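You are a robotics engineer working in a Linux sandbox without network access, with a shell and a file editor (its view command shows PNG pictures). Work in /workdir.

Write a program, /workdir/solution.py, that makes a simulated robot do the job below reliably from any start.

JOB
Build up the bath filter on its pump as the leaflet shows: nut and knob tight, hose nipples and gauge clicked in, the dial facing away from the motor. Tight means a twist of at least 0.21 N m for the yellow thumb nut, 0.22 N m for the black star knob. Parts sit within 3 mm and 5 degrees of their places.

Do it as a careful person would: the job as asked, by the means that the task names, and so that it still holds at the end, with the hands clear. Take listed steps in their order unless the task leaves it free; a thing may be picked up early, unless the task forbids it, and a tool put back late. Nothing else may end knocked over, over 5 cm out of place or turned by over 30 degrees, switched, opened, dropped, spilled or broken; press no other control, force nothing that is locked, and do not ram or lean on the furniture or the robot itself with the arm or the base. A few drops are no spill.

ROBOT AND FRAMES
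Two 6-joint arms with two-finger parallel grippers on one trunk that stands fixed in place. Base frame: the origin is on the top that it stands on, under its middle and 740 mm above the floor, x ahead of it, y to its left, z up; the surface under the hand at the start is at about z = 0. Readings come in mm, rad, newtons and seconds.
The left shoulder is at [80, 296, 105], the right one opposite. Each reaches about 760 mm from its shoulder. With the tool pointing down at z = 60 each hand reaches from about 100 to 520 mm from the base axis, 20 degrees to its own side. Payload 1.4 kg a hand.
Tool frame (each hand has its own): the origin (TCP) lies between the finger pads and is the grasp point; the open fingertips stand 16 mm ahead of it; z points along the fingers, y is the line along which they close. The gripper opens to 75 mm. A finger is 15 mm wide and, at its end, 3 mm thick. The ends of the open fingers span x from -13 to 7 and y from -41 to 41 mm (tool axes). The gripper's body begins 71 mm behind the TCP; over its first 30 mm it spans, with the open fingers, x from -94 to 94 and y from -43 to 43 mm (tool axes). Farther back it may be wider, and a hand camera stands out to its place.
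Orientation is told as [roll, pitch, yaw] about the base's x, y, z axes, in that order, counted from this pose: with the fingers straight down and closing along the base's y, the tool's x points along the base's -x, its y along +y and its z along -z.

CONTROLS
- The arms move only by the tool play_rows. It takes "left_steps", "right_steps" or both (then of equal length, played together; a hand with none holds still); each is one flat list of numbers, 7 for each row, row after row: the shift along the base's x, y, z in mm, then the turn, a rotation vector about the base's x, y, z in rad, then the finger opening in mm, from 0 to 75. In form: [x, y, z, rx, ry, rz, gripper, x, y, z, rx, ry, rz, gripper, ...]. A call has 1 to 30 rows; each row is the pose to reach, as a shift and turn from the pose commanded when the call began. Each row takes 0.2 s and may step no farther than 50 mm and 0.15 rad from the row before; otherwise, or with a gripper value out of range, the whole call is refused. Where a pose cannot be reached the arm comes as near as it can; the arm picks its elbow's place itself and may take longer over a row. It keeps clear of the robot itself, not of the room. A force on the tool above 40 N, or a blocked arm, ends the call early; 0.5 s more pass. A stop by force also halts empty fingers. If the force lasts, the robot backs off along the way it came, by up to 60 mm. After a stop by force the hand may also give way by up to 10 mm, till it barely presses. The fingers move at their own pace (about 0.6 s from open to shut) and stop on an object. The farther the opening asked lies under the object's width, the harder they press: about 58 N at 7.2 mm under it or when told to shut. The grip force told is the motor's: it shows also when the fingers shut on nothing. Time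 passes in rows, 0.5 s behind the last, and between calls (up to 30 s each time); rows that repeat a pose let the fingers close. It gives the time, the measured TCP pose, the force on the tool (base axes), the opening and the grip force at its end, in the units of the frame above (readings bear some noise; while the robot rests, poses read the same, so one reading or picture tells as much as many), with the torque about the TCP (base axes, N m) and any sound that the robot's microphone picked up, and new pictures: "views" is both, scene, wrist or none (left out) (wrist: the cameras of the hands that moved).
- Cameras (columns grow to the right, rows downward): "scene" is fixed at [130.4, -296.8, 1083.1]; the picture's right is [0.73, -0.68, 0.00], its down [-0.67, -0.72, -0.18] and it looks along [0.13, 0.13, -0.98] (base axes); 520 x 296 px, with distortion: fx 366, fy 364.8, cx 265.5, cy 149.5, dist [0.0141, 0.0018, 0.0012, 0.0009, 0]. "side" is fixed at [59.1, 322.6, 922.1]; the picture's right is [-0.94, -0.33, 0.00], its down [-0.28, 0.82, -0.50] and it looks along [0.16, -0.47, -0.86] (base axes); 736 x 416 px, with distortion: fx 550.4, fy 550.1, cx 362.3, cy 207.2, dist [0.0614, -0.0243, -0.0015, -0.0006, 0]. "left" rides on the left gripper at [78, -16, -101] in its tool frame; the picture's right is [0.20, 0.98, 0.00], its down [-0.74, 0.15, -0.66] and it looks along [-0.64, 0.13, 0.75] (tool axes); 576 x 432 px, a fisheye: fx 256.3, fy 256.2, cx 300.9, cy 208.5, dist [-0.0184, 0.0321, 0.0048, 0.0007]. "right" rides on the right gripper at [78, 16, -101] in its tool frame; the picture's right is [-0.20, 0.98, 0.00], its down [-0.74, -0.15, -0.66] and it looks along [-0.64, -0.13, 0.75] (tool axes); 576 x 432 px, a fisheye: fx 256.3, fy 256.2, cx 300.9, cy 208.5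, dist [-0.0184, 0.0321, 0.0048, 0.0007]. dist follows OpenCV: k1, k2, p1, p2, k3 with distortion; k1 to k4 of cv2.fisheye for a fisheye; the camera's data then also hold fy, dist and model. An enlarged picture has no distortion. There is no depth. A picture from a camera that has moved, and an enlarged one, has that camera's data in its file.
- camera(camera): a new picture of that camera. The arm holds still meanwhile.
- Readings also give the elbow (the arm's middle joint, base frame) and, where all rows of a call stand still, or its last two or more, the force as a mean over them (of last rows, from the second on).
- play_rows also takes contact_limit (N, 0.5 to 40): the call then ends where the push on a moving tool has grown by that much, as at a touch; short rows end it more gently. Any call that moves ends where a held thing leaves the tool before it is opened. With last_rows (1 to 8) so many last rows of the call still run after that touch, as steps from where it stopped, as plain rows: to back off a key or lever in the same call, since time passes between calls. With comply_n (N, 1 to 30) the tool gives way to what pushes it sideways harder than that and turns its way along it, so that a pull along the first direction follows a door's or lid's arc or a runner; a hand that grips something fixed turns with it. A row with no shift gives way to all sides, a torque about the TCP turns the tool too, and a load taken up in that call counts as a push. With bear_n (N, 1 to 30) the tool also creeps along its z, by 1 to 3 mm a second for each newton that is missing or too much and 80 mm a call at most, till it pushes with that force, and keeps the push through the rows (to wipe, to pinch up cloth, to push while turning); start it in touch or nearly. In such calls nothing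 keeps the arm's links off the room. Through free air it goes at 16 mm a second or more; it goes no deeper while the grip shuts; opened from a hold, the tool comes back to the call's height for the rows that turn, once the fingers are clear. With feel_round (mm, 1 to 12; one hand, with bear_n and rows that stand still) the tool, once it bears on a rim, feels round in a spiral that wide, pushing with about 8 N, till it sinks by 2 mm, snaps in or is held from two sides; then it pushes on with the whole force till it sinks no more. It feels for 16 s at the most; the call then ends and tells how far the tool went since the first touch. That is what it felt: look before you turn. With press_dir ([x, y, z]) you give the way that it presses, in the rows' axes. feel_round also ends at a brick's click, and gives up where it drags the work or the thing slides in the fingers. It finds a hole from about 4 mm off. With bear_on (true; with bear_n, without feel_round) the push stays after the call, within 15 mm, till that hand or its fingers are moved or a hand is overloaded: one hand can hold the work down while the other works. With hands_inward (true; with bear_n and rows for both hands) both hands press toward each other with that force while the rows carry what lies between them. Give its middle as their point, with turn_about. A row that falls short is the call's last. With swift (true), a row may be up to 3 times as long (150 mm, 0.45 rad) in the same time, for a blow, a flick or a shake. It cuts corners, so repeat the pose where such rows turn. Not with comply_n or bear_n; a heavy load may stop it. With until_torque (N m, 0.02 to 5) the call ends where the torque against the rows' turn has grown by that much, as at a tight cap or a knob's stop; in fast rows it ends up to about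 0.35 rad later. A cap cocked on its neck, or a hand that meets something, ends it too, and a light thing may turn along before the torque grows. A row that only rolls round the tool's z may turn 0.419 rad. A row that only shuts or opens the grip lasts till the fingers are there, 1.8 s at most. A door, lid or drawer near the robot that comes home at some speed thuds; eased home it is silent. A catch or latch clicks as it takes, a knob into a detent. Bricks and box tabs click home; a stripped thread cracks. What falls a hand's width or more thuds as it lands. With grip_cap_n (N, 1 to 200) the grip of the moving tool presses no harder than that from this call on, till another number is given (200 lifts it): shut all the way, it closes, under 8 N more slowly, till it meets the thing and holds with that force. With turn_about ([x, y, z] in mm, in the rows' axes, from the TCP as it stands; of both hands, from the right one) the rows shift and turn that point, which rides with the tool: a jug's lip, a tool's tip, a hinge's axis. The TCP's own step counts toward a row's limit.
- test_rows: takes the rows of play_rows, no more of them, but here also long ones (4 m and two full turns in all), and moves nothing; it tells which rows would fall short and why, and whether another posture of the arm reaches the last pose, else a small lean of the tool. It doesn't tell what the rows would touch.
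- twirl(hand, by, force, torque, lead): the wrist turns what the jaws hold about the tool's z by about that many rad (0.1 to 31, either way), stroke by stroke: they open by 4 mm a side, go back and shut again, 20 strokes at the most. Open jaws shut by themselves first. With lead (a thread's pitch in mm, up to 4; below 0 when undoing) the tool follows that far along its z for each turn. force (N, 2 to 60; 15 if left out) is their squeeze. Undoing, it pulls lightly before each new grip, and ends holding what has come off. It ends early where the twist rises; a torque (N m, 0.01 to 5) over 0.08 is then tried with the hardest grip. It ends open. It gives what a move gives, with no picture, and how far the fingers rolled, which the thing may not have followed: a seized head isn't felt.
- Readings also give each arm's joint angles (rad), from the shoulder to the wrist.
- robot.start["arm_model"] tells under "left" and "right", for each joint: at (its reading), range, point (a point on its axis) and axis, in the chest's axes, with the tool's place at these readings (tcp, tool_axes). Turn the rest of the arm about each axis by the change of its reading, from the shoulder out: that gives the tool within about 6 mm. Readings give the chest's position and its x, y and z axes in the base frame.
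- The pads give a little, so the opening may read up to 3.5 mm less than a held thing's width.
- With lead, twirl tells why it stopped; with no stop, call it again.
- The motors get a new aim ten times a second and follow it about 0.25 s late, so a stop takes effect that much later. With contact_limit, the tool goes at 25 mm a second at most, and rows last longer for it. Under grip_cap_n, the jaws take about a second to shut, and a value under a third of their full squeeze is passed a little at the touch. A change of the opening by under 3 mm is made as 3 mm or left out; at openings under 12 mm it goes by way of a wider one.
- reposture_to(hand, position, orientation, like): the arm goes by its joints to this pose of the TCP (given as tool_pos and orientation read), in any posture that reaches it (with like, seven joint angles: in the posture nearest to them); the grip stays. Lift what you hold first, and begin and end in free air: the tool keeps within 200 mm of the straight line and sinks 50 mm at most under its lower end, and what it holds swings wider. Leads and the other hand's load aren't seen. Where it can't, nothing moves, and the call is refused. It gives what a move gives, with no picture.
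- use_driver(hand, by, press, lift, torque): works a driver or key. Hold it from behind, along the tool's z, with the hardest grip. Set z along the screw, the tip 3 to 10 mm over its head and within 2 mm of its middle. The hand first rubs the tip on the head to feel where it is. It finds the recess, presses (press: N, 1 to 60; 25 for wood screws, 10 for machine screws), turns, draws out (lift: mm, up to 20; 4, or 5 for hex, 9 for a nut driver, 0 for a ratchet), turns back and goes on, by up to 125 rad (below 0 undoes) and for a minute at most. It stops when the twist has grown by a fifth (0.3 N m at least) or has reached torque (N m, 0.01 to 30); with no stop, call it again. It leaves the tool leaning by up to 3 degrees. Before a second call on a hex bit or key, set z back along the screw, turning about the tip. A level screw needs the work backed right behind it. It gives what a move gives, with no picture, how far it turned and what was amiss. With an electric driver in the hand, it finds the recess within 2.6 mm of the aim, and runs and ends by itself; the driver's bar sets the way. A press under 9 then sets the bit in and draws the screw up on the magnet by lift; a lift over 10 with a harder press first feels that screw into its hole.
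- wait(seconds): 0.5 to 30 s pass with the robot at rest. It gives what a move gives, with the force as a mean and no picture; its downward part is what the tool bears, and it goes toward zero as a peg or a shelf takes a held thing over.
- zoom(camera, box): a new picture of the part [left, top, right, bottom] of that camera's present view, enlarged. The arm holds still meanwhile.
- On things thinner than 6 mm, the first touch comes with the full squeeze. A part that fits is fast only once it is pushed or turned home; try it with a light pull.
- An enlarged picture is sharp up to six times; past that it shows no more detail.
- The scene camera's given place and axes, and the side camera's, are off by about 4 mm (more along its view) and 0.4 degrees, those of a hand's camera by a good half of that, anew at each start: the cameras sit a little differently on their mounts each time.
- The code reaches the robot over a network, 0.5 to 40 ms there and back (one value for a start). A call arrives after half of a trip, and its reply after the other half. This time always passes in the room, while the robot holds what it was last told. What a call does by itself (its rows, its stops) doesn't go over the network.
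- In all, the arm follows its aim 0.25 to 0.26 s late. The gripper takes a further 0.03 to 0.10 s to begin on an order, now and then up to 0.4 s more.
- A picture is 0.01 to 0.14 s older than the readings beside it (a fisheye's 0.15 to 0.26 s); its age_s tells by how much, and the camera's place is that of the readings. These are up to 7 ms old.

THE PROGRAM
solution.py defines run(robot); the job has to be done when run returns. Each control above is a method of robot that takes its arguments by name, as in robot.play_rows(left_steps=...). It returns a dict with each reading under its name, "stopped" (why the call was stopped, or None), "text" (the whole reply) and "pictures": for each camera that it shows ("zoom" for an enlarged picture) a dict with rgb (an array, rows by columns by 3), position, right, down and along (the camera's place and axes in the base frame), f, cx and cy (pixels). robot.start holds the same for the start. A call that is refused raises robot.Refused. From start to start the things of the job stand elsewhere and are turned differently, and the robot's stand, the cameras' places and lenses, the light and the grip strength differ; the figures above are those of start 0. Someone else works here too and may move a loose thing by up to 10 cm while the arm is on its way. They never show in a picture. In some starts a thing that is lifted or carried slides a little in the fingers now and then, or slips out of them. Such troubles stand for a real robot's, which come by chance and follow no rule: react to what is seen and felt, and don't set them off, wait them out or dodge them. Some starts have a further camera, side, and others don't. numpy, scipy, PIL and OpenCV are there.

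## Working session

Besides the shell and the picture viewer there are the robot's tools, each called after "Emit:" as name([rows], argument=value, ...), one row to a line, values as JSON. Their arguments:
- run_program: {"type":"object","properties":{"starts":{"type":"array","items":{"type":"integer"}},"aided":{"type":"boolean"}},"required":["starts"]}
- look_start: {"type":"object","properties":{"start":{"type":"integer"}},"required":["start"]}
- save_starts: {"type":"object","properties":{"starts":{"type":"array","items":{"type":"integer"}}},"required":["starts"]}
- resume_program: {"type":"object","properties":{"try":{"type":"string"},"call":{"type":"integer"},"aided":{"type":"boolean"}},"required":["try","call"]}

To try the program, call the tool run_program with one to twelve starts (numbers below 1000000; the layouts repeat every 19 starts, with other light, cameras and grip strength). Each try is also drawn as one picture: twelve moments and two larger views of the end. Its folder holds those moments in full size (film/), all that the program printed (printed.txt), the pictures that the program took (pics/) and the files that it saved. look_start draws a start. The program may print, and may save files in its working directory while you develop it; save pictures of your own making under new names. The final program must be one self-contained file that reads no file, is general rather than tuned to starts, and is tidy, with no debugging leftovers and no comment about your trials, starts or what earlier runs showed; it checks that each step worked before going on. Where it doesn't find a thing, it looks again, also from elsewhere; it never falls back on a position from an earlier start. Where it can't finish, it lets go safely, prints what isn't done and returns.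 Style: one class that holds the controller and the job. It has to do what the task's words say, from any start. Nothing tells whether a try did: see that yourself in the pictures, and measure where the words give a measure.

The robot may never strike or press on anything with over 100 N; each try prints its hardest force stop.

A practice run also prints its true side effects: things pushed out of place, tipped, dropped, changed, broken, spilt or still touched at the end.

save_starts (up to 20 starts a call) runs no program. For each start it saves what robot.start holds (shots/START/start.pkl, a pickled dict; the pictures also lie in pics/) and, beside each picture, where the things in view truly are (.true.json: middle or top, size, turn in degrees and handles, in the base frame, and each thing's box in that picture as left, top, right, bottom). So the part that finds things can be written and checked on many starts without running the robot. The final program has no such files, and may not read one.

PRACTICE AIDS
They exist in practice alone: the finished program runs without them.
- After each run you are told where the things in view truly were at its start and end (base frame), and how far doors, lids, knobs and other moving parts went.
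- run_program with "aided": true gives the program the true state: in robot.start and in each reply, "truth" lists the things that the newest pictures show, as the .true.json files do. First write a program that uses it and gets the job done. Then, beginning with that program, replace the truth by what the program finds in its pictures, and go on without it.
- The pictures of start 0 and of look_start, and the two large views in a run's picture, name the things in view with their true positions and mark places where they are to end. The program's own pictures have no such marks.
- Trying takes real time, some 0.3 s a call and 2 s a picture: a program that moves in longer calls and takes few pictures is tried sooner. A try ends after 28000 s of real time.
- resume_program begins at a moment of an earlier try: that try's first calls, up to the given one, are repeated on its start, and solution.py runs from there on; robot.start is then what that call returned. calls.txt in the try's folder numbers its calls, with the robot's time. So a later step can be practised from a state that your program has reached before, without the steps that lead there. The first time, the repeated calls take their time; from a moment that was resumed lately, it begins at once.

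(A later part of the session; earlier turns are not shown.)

```bash
cd /workdir; ls; ls dev tools; wc -l dev/p*.py; cat dev/p1_math.py dev/p2_vision.py
```

```text
dev
pics
runs
shots
solution.py
start0
tools
view
dev:
all.py
p1_math.py
p2_vision.py
p3_shapes.py
p4_kinds.py
p4b_find.py
p5_builder.py
p6_plan.py
p7_survey.py
p8_handle.py
p9_job.py

tools:
__pycache__
base.py
body.pkl
calls.py
dev_024
devrun.py
ed.py
exp.py
fake.py
fit0.py
kin.py
layouts.pkl
lib.py
mock.py
montage.py
replay.py
shapefit.py
solution_dev.py
surv.py
views.py
vis0.py
  178 dev/p1_math.py
  269 dev/p2_vision.py
  167 dev/p3_shapes.py
  136 dev/p4_kinds.py
  138 dev/p4b_find.py
  408 dev/p5_builder.py
  104 dev/p6_plan.py
  164 dev/p7_survey.py
  215 dev/p8_handle.py
   66 dev/p9_job.py
 1845 total
"""Builds up the bath filter on its pump, as the leaflet shows.

Lengths are in mm and angles in rad. A pose is a 4 x 4 matrix in the base frame.
"""
from types import SimpleNamespace

import cv2
import numpy as np
from scipy import ndimage
from scipy.sparse.csgraph import dijkstra
from scipy.spatial.transform import Rotation

DEG = np.pi / 180
UP = np.array([0.0, 0.0, 1.0])
HANDS = ("left", "right")
PLAN_STEP = 1.5


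# Poses

def rotation(vector):
    return Rotation.from_rotvec(vector).as_matrix()


def rotvec(matrix):
    return Rotation.from_matrix(matrix).as_rotvec()


def pose(place=(0, 0, 0), axes=np.eye(3)):
    result = np.eye(4)
    result[:3, :3], result[:3, 3] = axes, place
    return result


def flat_pose(x, y, z, yaw):
    return pose((x, y, z), rotation(UP * yaw))


def invert(frame):
    return pose(-frame[:3, :3].T @ frame[:3, 3], frame[:3, :3].T)


def carry(frame, points):
    return np.asarray(points, float) @ frame[:3, :3].T + frame[:3, 3]


def nudged(frame, step):
    """The frame shifted by step[:3] and turned about its own origin by step[3:]."""
    return pose(frame[:3, 3] + step[:3], rotation(step[3:]) @ frame[:3, :3])


def shifted(frame, shift):
    return pose(frame[:3, 3] + shift, frame[:3, :3])


def swung(frame, about, turn):
    """The frame turned by a rotation vector about a point."""
    spin = rotation(turn)
    return pose(about + spin @ (frame[:3, 3] - about), spin @ frame[:3, :3])


def step_between(start, end):
    return np.r_[end[:3, 3] - start[:3, 3], rotvec(end[:3, :3] @ start[:3, :3].T)]


def size(step):
    return np.linalg.norm(step[:3]) + 40 * np.linalg.norm(step[3:])


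def lever(arm):
    """Maps a small step of a body to the step of its point that lies `arm` away."""
    result = np.eye(6)
    result[:3, 3:] = np.cross(np.eye(3), arm).T
    return result


def both(axes):
    return np.kron(np.eye(2), axes)


def unit(vector):
    return vector / (np.linalg.norm(vector, axis=-1, keepdims=True) + 1e-12)


def bearing(vector):
    return np.arctan2(vector[1], vector[0])


def heading(yaw):
    return np.array([np.cos(yaw), np.sin(yaw), 0.0])


def wrapped(angle, period=2 * np.pi):
    return (angle + period / 2) % period - period / 2


def tool_axes(yaw, lean):
    """Fingers closing level, leaning from straight down toward the heading `yaw`."""
    return rotation(UP * yaw) @ rotation([0, -lean, 0]) @ np.diag([-1.0, 1.0, -1.0])


# The arm: swing, shoulder, elbow, wrist pitch, wrist yaw and roll

SHOULDER = (20.0, 105.0)
UPPER_ARM = 264.0
FOREARM = (245.0, 60.0)
WRIST_LINK = 74.05
WRIST_TO_TCP = np.array([44.07, 0.0, 166.3])
LEVEL_TOOL = np.array([[0.0, 0, 1], [0, 1, 0], [-1, 0, 0]])
JOINT_RANGE = np.array([[-2.58, 2.58], [-1.535, 2.05], [0.04, 3.05], [-1.535, 1.535],
                        [-1.535, 1.535], [-2.055, 2.055]])


def forward(base, joints):
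    """The tool's pose, and a point on each joint's axis with that axis, for an arm that stands at `base`."""
    swing, shoulder, elbow, pitch, yaw, roll = joints
    out, side = heading(swing), heading(swing + np.pi / 2)
    slope = shoulder + elbow - np.pi / 2
    points = [0 * UP, SHOULDER[0] * out + SHOULDER[1] * UP]
    points.append(points[1] + UPPER_ARM * (np.sin(shoulder) * out + np.cos(shoulder) * UP))
    points.append(points[2] + FOREARM[0] * (np.cos(slope) * out - np.sin(slope) * UP)
                  + FOREARM[1] * (np.sin(slope) * out + np.cos(slope) * UP))
    ahead = np.cos(slope + pitch) * out - np.sin(slope + pitch) * UP
    above = np.sin(slope + pitch) * out + np.cos(slope + pitch) * UP
    wrist = points[3] + WRIST_LINK * ahead
    along = np.cos(yaw) * ahead - np.sin(yaw) * side
    across = np.sin(yaw) * ahead + np.cos(yaw) * side
    axes = np.array([np.sin(roll) * across - np.cos(roll) * above,
                     np.cos(roll) * across + np.sin(roll) * above, along]).T
    return (base @ pose(wrist + axes @ WRIST_TO_TCP, axes), carry(base, points + [wrist, wrist]),
            np.array([UP, side, side, side, -above, along]) @ base[:3, :3].T)


def inverse(base, tool):
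    """The joint angles for a pose of the tool; None beyond the arm's length."""
    tool = invert(base) @ tool
    wrist = tool[:3, 3] - tool[:3, :3] @ WRIST_TO_TCP
    swing = bearing(wrist)
    out, side = heading(swing), heading(swing + np.pi / 2)
    along = tool[:3, 2]
    dip = np.arctan2(-along[2], along @ out)
    yaw = -np.arcsin(np.clip(along @ side, -1, 1))
    above = np.sin(dip) * out + np.cos(dip) * UP
    roll = np.arctan2(tool[:3, 1] @ above, -tool[:3, 0] @ above)
    reach = wrist @ out - SHOULDER[0] - WRIST_LINK * np.cos(dip)
    rise = wrist[2] - SHOULDER[1] + WRIST_LINK * np.sin(dip)
    forearm = np.hypot(*FOREARM)
    cosine = (reach ** 2 + rise ** 2 - UPPER_ARM ** 2 - forearm ** 2) / (2 * UPPER_ARM * forearm)
    if abs(cosine) > 0.995:
        return None
    bend = np.arccos(cosine)
    shoulder = np.arctan2(reach, rise) - np.arctan2(forearm * np.sin(bend), UPPER_ARM + forearm * cosine)
    elbow = bend + np.arctan2(FOREARM[1], FOREARM[0])
    return np.array([swing, shoulder, elbow, dip - (shoulder + elbow - np.pi / 2), yaw, roll])


def joint_room(joints):
    """How far the joints stay from their limits; below 0 where the pose is out of reach."""
    if joints is None:
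        return -1.0
    return min((joints - JOINT_RANGE[:, 0]).min(), (JOINT_RANGE[:, 1] - joints).min())


def joint_errors(joints):
    """Maps an arm's unknowns (six zero errors, three gives under weight) to joint errors."""
    tool, points, axes = forward(np.eye(4), joints)
    centres = np.array([points[1:3].mean(0), points[2:4].mean(0), points[4], points[4] + 70 * tool[:3, 2]])
    weights = np.array([15.0, 10.0, 8.0, 7.0])
    result = np.c_[np.eye(6), np.zeros((6, 3))]
    for k in range(3):
        arms = np.cross(centres[k:] - points[k + 1], -UP) @ axes[k + 1]
        result[k + 1, 6 + k] = weights[k:] @ arms / 1000
    return result


def jacobian(base, joints, point):
    _, points, axes = forward(base, joints)
    return np.vstack([np.cross(axes, point - points).T, axes.T])


# Cameras

def camera_pose(picture):
    u, _, vt = np.linalg.svd(np.array([picture["right"], picture["down"], picture["along"]], float).T)
    return pose(picture["position"], u @ vt)


def project(lens, camera, points):
    """Pixels of points in the base frame; points behind the camera land far outside."""
    x, y, z = carry(invert(camera), np.atleast_2d(points)).T
    if lens.get("model") == "fisheye":
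        radius = np.hypot(x, y) + 1e-9
        angle = np.arctan2(radius, z)
        gain = angle * np.polyval(np.r_[lens["dist"][::-1], 1], np.minimum(angle, 1.4) ** 2) / radius
        x, y = x * gain, y * gain
    else:
        x, y = np.clip([x, y] / np.maximum(z, 1.0), -8, 8)
        if lens.get("model") == "radial":
            k1, k2, p1, p2, k3 = lens["dist"]
            r2 = np.minimum(x * x + y * y, 1.5)
            gain = 1 + k1 * r2 + k2 * r2 ** 2 + k3 * r2 ** 3
            x, y = (x * gain + 2 * p1 * x * y + p2 * (r2 + 2 * x * x),
                    y * gain + 2 * p2 * x * y + p1 * (r2 + 2 * y * y))
    return np.c_[lens["f"] * x + lens["cx"], lens.get("fy", lens["f"]) * y + lens["cy"]]


def sample(image, pixels):
    pixels = np.asarray(pixels, np.float32)
    grid = pixels if pixels.ndim == 3 else pixels[None]
    values = cv2.remap(image, grid[..., 0], grid[..., 1], cv2.INTER_LINEAR, borderMode=cv2.BORDER_REPLICATE)
    return values if pixels.ndim == 3 else values[0]


def within(image, pixels, margin=2):
    limit = np.array(image.shape[1::-1]) - 1 - margin
    return ((pixels >= margin) & (pixels <= limit)).all(-1)


def tones(rgb, blur=1.0):
    """Log brightness and two log colour ratios: edges in them hardly depend on the light."""
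    r, g, b = np.log(cv2.GaussianBlur(rgb.astype(np.float32), (0, 0), blur) + 20).transpose(2, 0, 1)
    return np.dstack([(r + g + b) / 3, 1.2 * (r - b), 1.2 * (g - (r + b) / 2)])


# Shapes. A piece is a turned profile of (height, radius), with a bore of the same form or with lobes.

def piece(profile, frame=np.eye(4), bore=(), lobes=0, depth=0.0, clear=False):
    return SimpleNamespace(profile=np.array(profile, float), frame=frame, bore=np.array(bore, float),
                           lobes=lobes, depth=depth, clear=clear)


def bevelled(low, high, radius, bevel):
    return [(low, radius - bevel), (low + abs(bevel), radius), (high - abs(bevel), radius), (high, radius - bevel)]


def ring(centre, radius, count, lobes=0, depth=0.0):
    """Points of a level ring with their tangents."""
    angle = (np.arange(count) + 0.5) * 2 * np.pi / count
    curve = [(radius + depth * np.cos(lobes * a))[:, None] * np.c_[np.cos(a), np.sin(a), 0 * a]
             for a in (angle, angle + 1e-3)]
    return np.c_[curve[0] + centre, unit(curve[1] - curve[0])]


def line(start, end, count):
    start, end = np.array(start, float), np.array(end, float)
    share = (np.arange(count)[:, None] + 0.5) / count
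    return np.c_[start + share * (end - start), np.tile(unit(end - start), (count, 1))]


def moved_edges(frame, edges):
    return np.c_[carry(frame, edges[:, :3]), edges[:, 3:] @ frame[:3, :3].T]


def inside(pieces, points):
    result = np.zeros(points.shape[:-1], bool)
    for part in pieces:
        if not part.clear:
            x, y, z = np.moveaxis(carry(invert(part.frame), points), -1, 0)
            wall = np.interp(z, *part.profile.T) + part.depth * np.cos(part.lobes * np.arctan2(y, x))
            radius = np.hypot(x, y)
            hole = np.interp(z, *part.bore.T) + 0.05 if len(part.bore) else -1
            result |= ((z > part.profile[0, 0] + 0.05) & (z < part.profile[-1, 0] - 0.05)
                       & (radius < wall - 0.05) & (radius > hole))
    return result


def outline(pieces, eye):
    """The edges of a shape that are seen from `eye`, all in the shape's frame."""
    edges = []
    for part in pieces:
        own = []
        seen_from = carry(invert(part.frame), eye)
        for height, radius in part.profile:
            own.append(ring(UP * height, radius, int(16 + 2 * radius), part.lobes, part.depth))
        own += [ring(UP * height, radius, int(16 + 2 * radius)) for height, radius in part.bore]
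        for (low, r0), (high, r1) in zip(part.profile[:-1], part.profile[1:]):
            if high - low > 2.5 and not part.lobes:
                taper = (r1 - r0) / (high - low)
                cosine = (r0 + taper * (seen_from[2] - low)) / (np.hypot(*seen_from[:2]) + 1e-9)
                if abs(cosine) < 0.95:
                    for sign in (-1, 1):
                        out = heading(bearing(seen_from) + sign * np.arccos(cosine))
                        own.append(line(r0 * out + low * UP, r1 * out + high * UP, int(2 + (high - low) / 2)))
        edges.append(moved_edges(part.frame, np.vstack(own)))
    edges = np.vstack(edges)
    sight = unit(eye - edges[:, :3])
    rays = edges[:, None, :3] + sight[:, None] * np.geomspace(0.4, 70, 26)[:, None]
    return edges[~inside(pieces, rays).any(1)]


def hull_points(pieces):
    """Points that span each piece."""
    return [carry(part.frame, np.vstack([ring(UP * height, radius + part.depth, 16)[:, :3]
                                         for height, radius in part.profile])) for part in pieces]


# Fitting a shape to the edges in a picture

def cover(view, solids, margin=1.5):
    """Marks as hidden what the convex solids (points in the base frame) cover in the view."""
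    for points in solids:
        depth = carry(invert(view.camera), points)[:, 2]
        if depth.max() < 5:
            continue
        pixels = project(view.lens, view.camera, points[depth >= 5])
        hull = cv2.convexHull(np.round(pixels).astype(np.int32))
        cv2.fillConvexPoly(view.hidden, hull, 1)
        width = 2 * margin * view.lens["f"] / max(np.median(depth), 60)
        cv2.polylines(view.hidden, [hull], True, 1, int(width + 2))


def seen_edges(view, edges_of, frame):
    """A shape's visible edge points: in the base frame, as pixels, and their normals there."""
    edges = moved_edges(frame, edges_of(carry(invert(frame), view.camera[:3, 3])))
    pixels = project(view.lens, view.camera, edges[:, :3])
    along = unit(project(view.lens, view.camera, edges[:, :3] + 0.05 * edges[:, 3:]) - pixels)
    keep = within(view.hidden, pixels, 4) & (sample(view.hidden, pixels) == 0)
    if view.screens:
        keep &= ~blocked(view.screens, view.camera[:3, 3], edges[:, :3])
    return edges[keep, :3], pixels[keep], np.c_[along[:, 1], -along[:, 0]][keep]


def nearest_edges(view, pixels, normals, reach):
    """How far along each normal the best edge lies, and how distinct it is (0 to 1)."""
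    steps = np.arange(-reach - 2, reach + 2.01, max(0.5, reach / 14))
    along = np.c_[-normals[:, 1], normals[:, 0]]
    scan = pixels[:, None] + steps[:, None] * normals[:, None]
    profile = sum(sample(view.tones, scan + side * along[:, None]) for side in (-2, 0, 2)) / 3
    slope = np.linalg.norm(np.gradient(profile, steps, axis=1), axis=2)
    peak = (slope >= np.roll(slope, 1, 1)) & (slope >= np.roll(slope, -1, 1))
    worth = peak * np.minimum(slope, 0.03 + 0.3 * slope) * np.exp(-0.5 * (steps / (0.7 * reach + 0.5)) ** 2)
    best = worth[:, 1:-1].argmax(1) + 1
    before, top, after = (slope[np.arange(len(best)), best + k] for k in (-1, 0, 1))
    fine = np.clip(0.5 * (before - after) / np.minimum(before - 2 * top + after, -1e-9), -1, 1)
    return steps[best] + fine * (steps[1] - steps[0]), np.clip(top / view.grain - 1, 0, 2) / 2


def best_shift(view, pixels, normals, reach):
    """The shift in pixels at which most of the edge points fall on edges that run their way."""
    stride = max(1.0, reach / 24)
    if stride not in view.slopes:
        smooth = cv2.GaussianBlur(view.tones, (0, 0), 0.7 * stride)
        dy, dx = np.gradient(smooth, axis=(0, 1))
        view.slopes[stride] = np.dstack([(dx * dx).sum(2), (dx * dy).sum(2), (dy * dy).sum(2)]) * (1 + stride ** 2 / 2)
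    span = np.arange(-reach, reach + 0.01, stride)
    shifts = np.stack(np.meshgrid(span, span), -1).reshape(-1, 2)
    pick = np.linspace(0, len(pixels) - 1, min(len(pixels), 140)).astype(int)
    xx, xy, yy = np.moveaxis(sample(view.slopes[stride], shifts[:, None] + pixels[pick]), -1, 0)
    nx, ny = normals[pick].T
    across = xx * nx * nx + 2 * xy * nx * ny + yy * ny * ny
    worth = np.maximum(2 * across - xx - yy, 0)
    worth = (worth / (worth + 0.03 ** 2)).mean(1) * (1 - 0.1 * (shifts ** 2).sum(1) / reach ** 2)
    return shifts[worth.argmax()]


def fit(view, edges_of, guess, spread, search=0.0, reach=2.5, start=np.zeros(6)):
    """Fits a shape's pose to a view, from a guess with a 6 x 6 covariance.

    It first slides the outline by up to `search` mm and then follows edges within `reach` mm.
    """
    scale = view.lens["f"] / np.linalg.norm(guess[:3, 3] - view.camera[:3, 3])
    prior = np.linalg.inv(spread)
    result = SimpleNamespace(pose=nudged(guess, start), step=start, spread=spread, support=0.0, count=0, surprise=0.0)
    ranges = np.maximum(np.geomspace(reach, 0.4, 6) * scale, 1.5)
    for turn, span in enumerate(np.r_[[2.0] * bool(search), ranges]):
        points, pixels, normals = seen_edges(view, edges_of, result.pose)
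        if len(points) < 15:
            result.support = 0.0
            return result
        if search and turn == 0:
            offset = normals @ best_shift(view, pixels, normals, np.ceil(search * scale))
            distinct = np.ones(len(points))
        else:
            offset, distinct = nearest_edges(view, pixels, normals, span)
        target = (pixels * normals).sum(1) + offset
        local = carry(invert(result.pose), points)
        noise = max(0.4, 0.08 * scale) * np.sqrt(max(len(points) / 40, 1))
        for again in range(3):
            points = carry(result.pose, local)
            miss = (project(view.lens, view.camera, points) * normals).sum(1) - target
            pull = np.stack([(project(view.lens, view.camera, points + 0.01 * axis) * normals).sum(1)
                             - target - miss for axis in np.eye(3)], 1) / 0.01
            slopes = np.c_[pull, np.cross(points - result.pose[:3, 3], pull)]
            width = np.inf if search and turn == 0 else max(span / (2 + again), 0.6)
            weight = distinct / (1 + (miss / width) ** 2) ** 2 / noise ** 2
            if search and turn == 0:
                weight = weight / 25
            information = slopes.T @ (weight[:, None] * slopes) + prior
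            result.step = result.step - np.linalg.solve(information, slopes.T @ (weight * miss) + prior @ result.step)
            result.pose = nudged(guess, result.step)
    result.spread = np.linalg.inv(information)
    result.count = len(points)
    result.support = float(np.mean(distinct * (np.abs(miss) < max(0.9, 0.25 * scale))))
    result.surprise = float(np.sqrt(result.step @ prior @ result.step))
    return result


def merit(found):
    return found.support - 0.002 * found.surprise ** 2


def best_fit(view, edges_of, guess, spread, search, enough, tries, reach=2.5):
    """Fits from the guess, and then from poses that lie in its line of sight, till a fit has enough support."""
    centre = carry(guess, edges_of(carry(invert(guess), view.camera[:3, 3]))[:, :3].mean(0))
    across = np.linalg.svd((centre - view.camera[:3, 3])[None])[2][1:] @ lever(centre - guess[:3, 3])[:3]
    starts = np.random.default_rng(0).normal(0, 1.5, (tries // 2, 6)) @ np.linalg.cholesky(spread).T
    starts -= starts @ across.T @ np.linalg.solve(across @ spread @ across.T, across @ spread)
    best = fit(view, edges_of, guess, spread, search, reach)
    for start in np.stack([starts, -starts], 1).reshape(-1, 6):
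        if best.support < enough:
            best = max(best, fit(view, edges_of, guess, spread, search, reach, start), key=merit)
    return best


def make_view(picture, camera):
    shades = tones(picture["rgb"])
    grain = np.median(np.linalg.norm(np.diff(shades, axis=1), axis=2))
    return SimpleNamespace(lens=picture, camera=camera, tones=shades, grain=float(np.clip(grain, 0.004, 0.012)),
                           hidden=np.zeros(shades.shape[:2], np.uint8), screens=(), slopes={})


def plan_view(shots, low, high):
    """Joins pictures (with their camera poses) from one place into a view straight down on a piece of the bench."""
    eye = shots[0][1][:3, 3]
    camera = pose(eye, np.diag([1.0, -1.0, -1.0]))
    x, y = np.meshgrid(np.arange(low[0], high[0], PLAN_STEP), np.arange(high[1], low[1], -PLAN_STEP))
    rgb, hidden = np.zeros(x.shape + (3,), np.uint8), np.ones(x.shape, np.uint8)
    for picture, place in shots:
        pixels = project(picture, place, np.c_[x.ravel(), y.ravel(), np.zeros(x.size)]).reshape(x.shape + (2,))
        shown = within(picture["rgb"], pixels, 0)
        rgb[shown], hidden[shown] = sample(picture["rgb"], pixels)[shown], 0
    view = make_view({"rgb": rgb, "f": eye[2] / PLAN_STEP, "cx": (eye[0] - low[0]) / PLAN_STEP,
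                      "cy": (high[1] - eye[1]) / PLAN_STEP}, camera)
    view.hidden = cv2.dilate(hidden, np.ones((5, 5), np.uint8))
    return view


def unproject(view, pixel, height):
    """The point at that height which a pixel of a plan view shows."""
    lens, eye = view.lens, view.camera[:3, 3]
    return eye + np.array([pixel[0] - lens["cx"], lens["cy"] - pixel[1], -lens["f"]]) * (eye[2] - height) / lens["f"]


def peaks(score, least, apart, most=40):
    """The pixels at which a score is highest within its surroundings, the best first."""
    rows, columns = np.nonzero((score >= ndimage.maximum_filter(score, 2 * int(apart) + 1)) & (score > least))
    return np.c_[columns, rows][np.argsort(-score[rows, columns])[:most]]
```

```bash
cd /workdir; cat dev/p3_shapes.py dev/p4_kinds.py
```

```text
# The parts stand upright as they are fitted, with the foot at the origin.

PLUG = piece([(0, 3.7), (1.4, 5.05), (15.4, 5.05)])
SHAPES = {
    "disc": [piece(bevelled(0, 8.05, 23, 0.55), bore=bevelled(0, 8.05, 6.47, -0.85))],
    "nut": [piece(bevelled(0, 13.9, 15.8, 0.55), bore=bevelled(0, 13.9, 6.35, -0.85))],
    "sleeve": [piece([(0, 29.6), (80, 29.6)], bore=[(0, 27), (80, 27)], clear=True)],
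    "lid": [piece([(0, 23), (6, 26)]), piece([(5.95, 29.5), (13, 29.5), (14, 28.45)], bore=[(14, 5.05)])],
    "knob": [piece([(0, 8.9), (17.3, 8.9)]), piece([(17.3, 16.93), (27, 16.93), (28.2, 16.05)], lobes=6, depth=1.47)],
    "nipple": [PLUG, piece([(15.4, 9.7), (29.4, 9.7)]), piece([(29.4, 4.6), (34, 4.6)]),
               piece([(34, 6.1), (41, 4.8)]), piece([(41, 6.1), (48, 4.8)]), piece([(48, 6.1), (54, 4.6)])],
    "gauge": [PLUG, piece([(15.4, 7.6), (28, 7.6)]),
              piece([(0, 20), (20, 20)], pose((-10, 0, 46.9), rotation([0, np.pi / 2, 0])))],
}

# The pump's frame has its origin under the rod, x toward the motor and y toward the two rings.

DECK = 50.0
ROD = [piece([(56, 6), (104, 6)]), piece([(104, 5.9), (119, 5.9)]), piece([(119, 5), (121.5, 5)]),
       piece([(121.5, 3.8), (138, 3.8)]), piece([(138, 3.9), (152.5, 3.9)])]
ROD_TOP = 152.5
PORTS = {"red nipple": (21, 60), "blue nipple": (-21, 60), "gauge": (0, -61.9)}
DECK_CORNERS = [(-42.9, -85.8, DECK), (42.9, -85.8, DECK), (42.9, 82, DECK), (-42.9, 82, DECK)]
DECK_EDGES = np.vstack([ring((*port, DECK), 5.07, 20) for port in PORTS.values()]
                       + [ring((side, 60, DECK + 0.15), 12.8, 40) for side in (-21, 21)]
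                       + [line(DECK_CORNERS[k - 1], DECK_CORNERS[k], 30) for k in range(4)])


# The hand, in its tool frame

def finger_corners(side, opening):
    """The tip, the outer near edge, the inner near edge's end and the inner far edge."""
    corners = np.array([(7, -0.1, 16), (7, 2.85, 16), (7, 7.65, -10.9), (7, 19.85, -40), (7, 2.6, -40),
                        (-4.8, -0.1, 16), (-36.1, 1.15, -20)])
    return (corners + (0, opening / 2, 0)) * (1, side, 1)


def finger_edges(opening):
    spans = ((0, 1, 3), (1, 2, 20), (2, 3, 14), (5, 0, 8), (5, 6, 20))
    return np.vstack([line(*finger_corners(side, opening)[[a, b]], count)
                      for side in (-1, 1) for a, b, count in spans])


def hand_hulls(opening):
    """Convex solids that together hide what the hand hides."""
    hulls = [np.array([(x, y, z) for x in (-94, 8) for y in (-60, 0, 60) for z in (-58, -90)])]
    for side in (-1, 1):
        corners = finger_corners(side, opening)
        base = (np.array([(7, 2, -60), (7, 26, -60), (-94, 2, -56), (-94, 20, -56)]) + (0, opening / 2, 0))
        hulls += [corners[[0, 1, 2, 4, 5, 6]], np.vstack([corners[[2, 3, 4, 6]], base * (1, side, 1)])]
    return hulls


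def hand_probes(opening, camera):
    """Balls (x, y, z, radius) that fill the hand. The fingertips may come nearer to things."""
    probes = []
    for z, far, thick, radius in ((16, -4.8, 2.9, -5), (8, -12, 4.3, -5), (0, -19, 5.7, -4.5), (-10, -27, 7.5, -4.5),
                                  (-22, -38, 12, -4), (-36, -55, 18, -3.5), (-52, -92, 23, -2)):
        for x in np.linspace(far, 7, int(2 + (7 - far) / 11)):
            probes += [(x, side * (opening / 2 + y), z, radius) for side in (-1, 1) for y in (0, thick)]
    probes += [(x, y, -79, 7) for x in np.linspace(-86, 0, 9) for y in np.linspace(-36, 36, 7)]
    probes += [(-44, 0, -115, 32), (-44, 0, -170, 38), (*(camera + (7, 0, -8)), 18)]
    probes += [(*point, 9) for point in np.linspace((-10, 0, -123), camera + (0, 0, -12), 7)]
    return np.array(probes, float)


def link_probes(points):
    """Balls that fill the upper arm, the forearm and the wrist, from the joints' points."""
    spans = ((1, 2, 6, 48), (2, 3, 6, 45), (3, 4, 2, 42))
    return np.vstack([np.c_[np.linspace(points[a], points[b], count + 1)[1:], np.full(count, radius)]
                      for a, b, count, radius in spans])


def shape_probes(kind):
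    points = np.vstack(hull_points(SHAPES[kind]))
    return np.c_[points, np.full(len(points), -6.0)]


# Solids that the arms keep clear of: boxes whose upright edges may be rounded

def block(frame, low, high, rounding=0.0):
    low, high = np.array(low, float), np.array(high, float)
    return invert(frame @ pose((low + high) / 2)), (high - low) / 2, rounding


def post(frame, radius, low, high):
    return block(frame, (-radius, -radius, low), (radius, radius, high), radius)


def shape_solids(kind, frame, margin=0.0):
    pieces = SHAPES[kind][:2] + [piece([(29, 6), (54, 6)])] if kind == "nipple" else SHAPES[kind]
    return [post(frame @ part.frame, part.profile[:, 1].max() + part.depth + margin,
                 part.profile[0, 0] - margin, part.profile[-1, 0] + margin) for part in pieces]


def solid_corners(solid):
    frame, half, rounding = solid
    rim = ring(UP * 0, rounding, 16)[:, :3]
    return carry(invert(frame), np.vstack([(rim + np.sign(rim + 1e-9 * ring(UP * 0, 1, 16)[:, :3]) * (half - rounding))
                                           * (1, 1, 0) + UP * side * half for side in (-1, 1)]))


def packed(solids):
    return tuple(np.array(column) for column in zip(*solids))


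def gaps(solids, probes):
    """The least gap between the balls and each of the packed solids."""
    frames, halves, roundings = solids
    local = np.abs(frames[:, :3, :3] @ probes[:, :3].T + frames[:, :3, 3:]) - halves[..., None]
    x, y, z = local[:, 0] + roundings[:, None], local[:, 1] + roundings[:, None], local[:, 2]
    side = np.hypot(np.maximum(x, 0), np.maximum(y, 0)) + np.minimum(np.maximum(x, y), 0) - roundings[:, None]
    gap = np.hypot(np.maximum(side, 0), np.maximum(z, 0)) + np.minimum(np.maximum(side, z), 0)
    return (gap - probes[:, 3]).min(1)


def blocked(solids, eye, points):
    """Which of the points the packed solids hide from the eye."""
    frames, halves, roundings = solids
    start = (frames[:, :3, :3] @ eye + frames[:, :3, 3])[..., None]
    way = frames[:, :3, :3] @ (points - eye).T + 1e-9
    depth = np.abs(halves[..., None] / way)
    enter, leave = np.maximum((-start / way - depth).max(1), 0), np.minimum((-start / way + depth).min(1), 1)
    nearest = np.clip(-(start * way)[:, :2].sum(1) / (way[:, :2] ** 2).sum(1), enter, leave)
    radius = np.hypot(*(halves[:, :2].T - roundings)) + roundings
    return ((enter < leave) & (np.linalg.norm((start + nearest[:, None] * way)[:, :2], axis=1) < radius[:, None])).any(0)


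def screens(solids):
    """Solids as they hide things: a little wider than they are, and a little lower than what stands on them."""
    return packed([(frame, half + (1, 1, -1), rounding + (rounding > 0)) for frame, half, rounding in solids])


def pump_solids(pump):
    motor = pump @ pose((0, 0, 30), rotation([0, np.pi / 2, 0]))
    return [block(pump, (-43, -86, -9), (43, 82, DECK)), post(motor, 29.5, 43, 120),
            block(pump, (-12, -104, -9), (12, 100, 8)), post(pump, 26, 0, 56),
            post(pump, 6, 0, 121), post(pump, 4, 0, ROD_TOP)]


BENCH = [(-480, -600, 0), (400, -600, 0), (400, 640, 0), (-480, 640, 0)]


def bench_solids(pump):
    """The bench, the walls behind and beside it and what stands at the next work place."""
    return [block(np.eye(4), (-2000, -2000, -500), (2000, 2000, 0)),
            block(pump, (400, -2000, -500), (900, 2000, 2000)), block(pump, (-2000, 638, -500), (2000, 900, 2000)),
            block(pump, (-90, -385, -9), (80, -325, 26)), block(pump, (-90, -900, -9), (95, -465, 45)),
            block(pump, (160, -1000, -9), (400, -500, 275))]


def stand_solids(feet):
    solids = [post(np.eye(4), 54, -9, 110), post(np.eye(4), 30, 0, 260)]
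    for foot in feet.values():
        solids += [block(pose(foot), (-37, -102, -9), (37, 102, 10)), post(pose(foot), 55, 0, 150)]
    return solids


def leaflet_solids(frame):
    """Its frame stands on the middle of the sheet's lower edge, with x pointing behind the sheet."""
    return [block(frame @ pose(axes=rotation([0, LEAFLET_LEAN, 0])), (-2, -213, -20), (40, 213, 310)),
            block(frame, (150, -213, -9), (195, 213, 268))]


LEAFLET_LEAN = 29 * DEG


# By kind of part. Height is counted as it lies on the bench, and so is where the fingertips hold it.

FITTINGS = ("nipple", "gauge")
MIDDLE = {"disc": 4, "nut": 7, "sleeve": 40, "lid": 7, "knob": 20, "nipple": 27, "gauge": 33.4}
SIZE = {"disc": 26, "nut": 19, "sleeve": 52, "lid": 33, "knob": 25, "nipple": 29, "gauge": 38}
HEIGHT = {"disc": 8, "nut": 14, "sleeve": 80, "lid": 14, "knob": 29, "nipple": 19.4, "gauge": 20}
HOLD = {"disc": 1.2, "nut": 3, "sleeve": 45, "lid": 5.5, "knob": 14, "nipple": 1.8, "gauge": 2.5}
HIGH_HOLD = {"disc": 2.5, "nut": 7, "sleeve": 62, "lid": 7, "knob": 20}
BREADTH = {"disc": 46, "nut": 31, "sleeve": 59, "lid": 59, "knob": 34}
SQUEEZE = {"disc": 25, "nut": 25, "sleeve": 20, "lid": 25, "knob": 25, "nipple": 40, "gauge": 40}
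SUPPORT = dict.fromkeys(SIZE, 0.35)
PITCH = {"nut": 1.55, "knob": 1.25}
# How far over its seat a part is let go, or comes to rest before it is screwed or pushed home
LOOSE = {"disc": 1.5, "nut": 9.7, "sleeve": 0.5, "lid": 1.5, "knob": 7.6, "nipple": 6, "gauge": 6}
OPEN = 75.0
TURNS = np.arange(0, 360, 10) * DEG
FINE_TURNS = np.arange(0, 360, 4) * DEG


def resting(kind, x, y, yaw=0.0):
    """The pose of a part on the bench. A fitting lies with its plug toward the heading `yaw`."""
    if kind in FITTINGS:
        lying = pose(axes=rotation(UP * np.pi) @ rotation([0, np.pi / 2, 0])) @ pose(-UP * MIDDLE[kind])
        return flat_pose(x, y, HEIGHT[kind] / 2, yaw) @ lying
    return flat_pose(x, y, 0, yaw)


def middle(part):
    return carry(part.pose, UP * MIDDLE[part.kind])


def apart(part, other):
    return np.linalg.norm((middle(part) - middle(other))[:2])


def levelled(part):
    """The pose of a part on the bench without the tilt that a fit leaves, and a round one unturned."""
    frame = resting(part.kind, 0, 0, bearing(-part.pose[:3, 2]) if part.kind in FITTINGS else 0)
    return shifted(frame, middle(part) - carry(frame, UP * MIDDLE[part.kind]))


def holding(frame, grip, turn, rise=0.0):
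    """The tool's pose that holds a part over a place, turned about the vertical."""
    return shifted(swung(frame @ invert(grip), frame[:3, 3], UP * turn), UP * rise)


def entry(step):
    """How far over its seat a part is just clear of the rod or of its port."""
    return (DECK if step.kind in FITTINGS else ROD_TOP) + 4 - step.seat[2]


def hover(kind):
    """How far over its grasp the hand stops to look at a part."""
    return HEIGHT[kind] - HOLD[kind] + 25


def pinch(point, tips, yaw, lean):
    """The tool's pose that grips across a vertical line through the point, with the fingertips at a height."""
    axes = tool_axes(yaw, lean)
    lowest = max(7 * np.sin(lean), -4.8 * np.sin(lean)) + 16 * np.cos(lean)
    return pose(np.r_[(point - axes @ (1 + 4 * lean, 0, 16))[:2], tips + lowest], axes)


def grasp(kind, lean, width, at=0.0, turn=0, tilt=0, tips=None, spare=12):
    """A way to hold a part that rests on the bench: `grip` is the part's pose in the tool's frame.

    The fingers close on the part's axis `at` that far from its foot. Angles are in degrees.
    """
    frame, gape = resting(kind, 0, 0), min(width + spare, OPEN)
    point, roll = carry(frame, UP * at), heading(turn * DEG) * tilt * DEG
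    tool = swung(pinch(point, tips or HOLD[kind], turn * DEG, lean * DEG), point, roll)
    lowest = min(carry(tool, finger_corners(side, gape))[:, 2].min() for side in (-1, 1))
    tool = shifted(tool, rotation(roll) @ UP * max(1.2 - lowest, 0) / np.cos(tilt * DEG))
    return SimpleNamespace(grip=invert(tool) @ frame, at=at, width=width, gape=gape, lean=lean)


# Grasps in which a part can be fitted, plain ones to carry it across the bench, and some for tight or far places

FITTING_LEANS = {"disc": (15, 23, 31), "nut": (15, 23, 31), "sleeve": (30, 38), "lid": (18, 26, 34),
                 "knob": (20, 28, 36)}
TO_FIT = {kind: [grasp(kind, lean, BREADTH[kind]) for lean in leans] for kind, leans in FITTING_LEANS.items()}
TO_FIT["nipple"] = [grasp("nipple", lean, 11, 41) for lean in (32, 40)]
TO_FIT["gauge"] = [grasp("gauge", lean, 40, 46.9) for lean in (30, 38)]

PLAIN_LEANS = (-15, 0, 15, 30, 38, 45)
TO_CARRY = {kind: [grasp(kind, lean, width) for lean in PLAIN_LEANS] for kind, width in BREADTH.items()}
TO_CARRY["nipple"] = [grasp("nipple", lean, 19, 22.4, turn) for lean in PLAIN_LEANS for turn in (0, 180)]
TO_CARRY["gauge"] = [grasp("gauge", lean, 40, 46.9, turn) for lean in PLAIN_LEANS
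                     for turn in (0, -22, 22, 180, 158, 202)]

ALL_LEANS = (-30, -20, -10, 0, 10, 20, 30, 38, 45)
TO_FREE = {kind: [grasp(kind, lean, width, tips=HIGH_HOLD[kind], spare=7) for lean in ALL_LEANS]
           for kind, width in BREADTH.items()}
TO_FREE["nipple"] = [grasp("nipple", lean, width, at, turn, tilt, spare=8)
                     for width, at, turn, low, high in ((19, 22.4, 0, -30, 45), (19, 22.4, 180, -30, 45),
                                                        (11, 44, 0, 10, 45), (11, 44, 180, -30, 20),
                                                        (10, 6, 0, -30, 10), (10, 6, 180, 30, 45))
                     for lean in ALL_LEANS if low <= lean <= high
                     for tilt in ((0, -12, 12) if width > 15 else (0, -15, 15, -28, 28))]
TO_FREE["gauge"] = ([grasp("gauge", lean, 40, 46.9, turn + more, tilt, tips, 8)
                     for lean, tilt, tips in [(lean, 0, 10) for lean in ALL_LEANS + (50,)] + [(54, -14, 3), (54, 14, 3)]
                     for turn in (0, 180) for more in (0, -18, 18, -35, 35, -50, 50)]
                    + [grasp("gauge", lean, 10, 9, turn, tilt, spare=9) for turn, low, high in ((0, -30, 30), (180, 10, 45))
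                       for lean in ALL_LEANS if low <= lean <= high for tilt in (0, -20, 20)])

# To screw, turn or push a part that stands in its place: its width there, the fingertips' height, the lean,
# and the tool's yaws from the way the part faces where not any will do. A gauge is taken by its faces or its rim.

TO_TURN = {"nut": [(31, 3, lean, None) for lean in (15, 23, 31)],
           "knob": [(34, 14, lean, None) for lean in (15, 22, 30)],
           "nipple": [(11, 40, lean, None) for lean in (10, 0, 20, 30)],
           "gauge": [(width, tips, lean, yaws) for width, tips, yaws in ((20, 53, (90, 270)), (40, 43, (0, 180)))
                     for lean in (10, 0, -10, 20, 30)]}


def leaflet_step(name, kind, tint, *seat):
    return SimpleNamespace(name=name, kind=kind, tint=tint, seat=np.array(seat, float))


# The leaflet's steps, each with the place of the part's foot in the pump's frame

STEPS = [leaflet_step("first blue grid", "disc", "blue", 0, 0, 56),
         leaflet_step("white disc", "disc", "light", 0, 0, 64),
         leaflet_step("second blue grid", "disc", "blue", 0, 0, 72),
         leaflet_step("carbon disc", "disc", "dark", 0, 0, 80),
         leaflet_step("third blue grid", "disc", "blue", 0, 0, 88),
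         leaflet_step("steel plate", "disc", "light", 0, 0, 96),
         leaflet_step("thumb nut", "nut", "yellow", 0, 0, 104),
         leaflet_step("sleeve", "sleeve", "clear", 0, 0, DECK),
         leaflet_step("lid", "lid", "light", 0, 0, 124),
         leaflet_step("star knob", "knob", "dark", 0, 0, 138),
         leaflet_step("gauge", "gauge", "dark", *PORTS["gauge"], DECK - 15.4),
         leaflet_step("blue nipple", "nipple", "blue", *PORTS["blue nipple"], DECK - 15.4),
         leaflet_step("red nipple", "nipple", "red", *PORTS["red nipple"], DECK - 15.4)]
```

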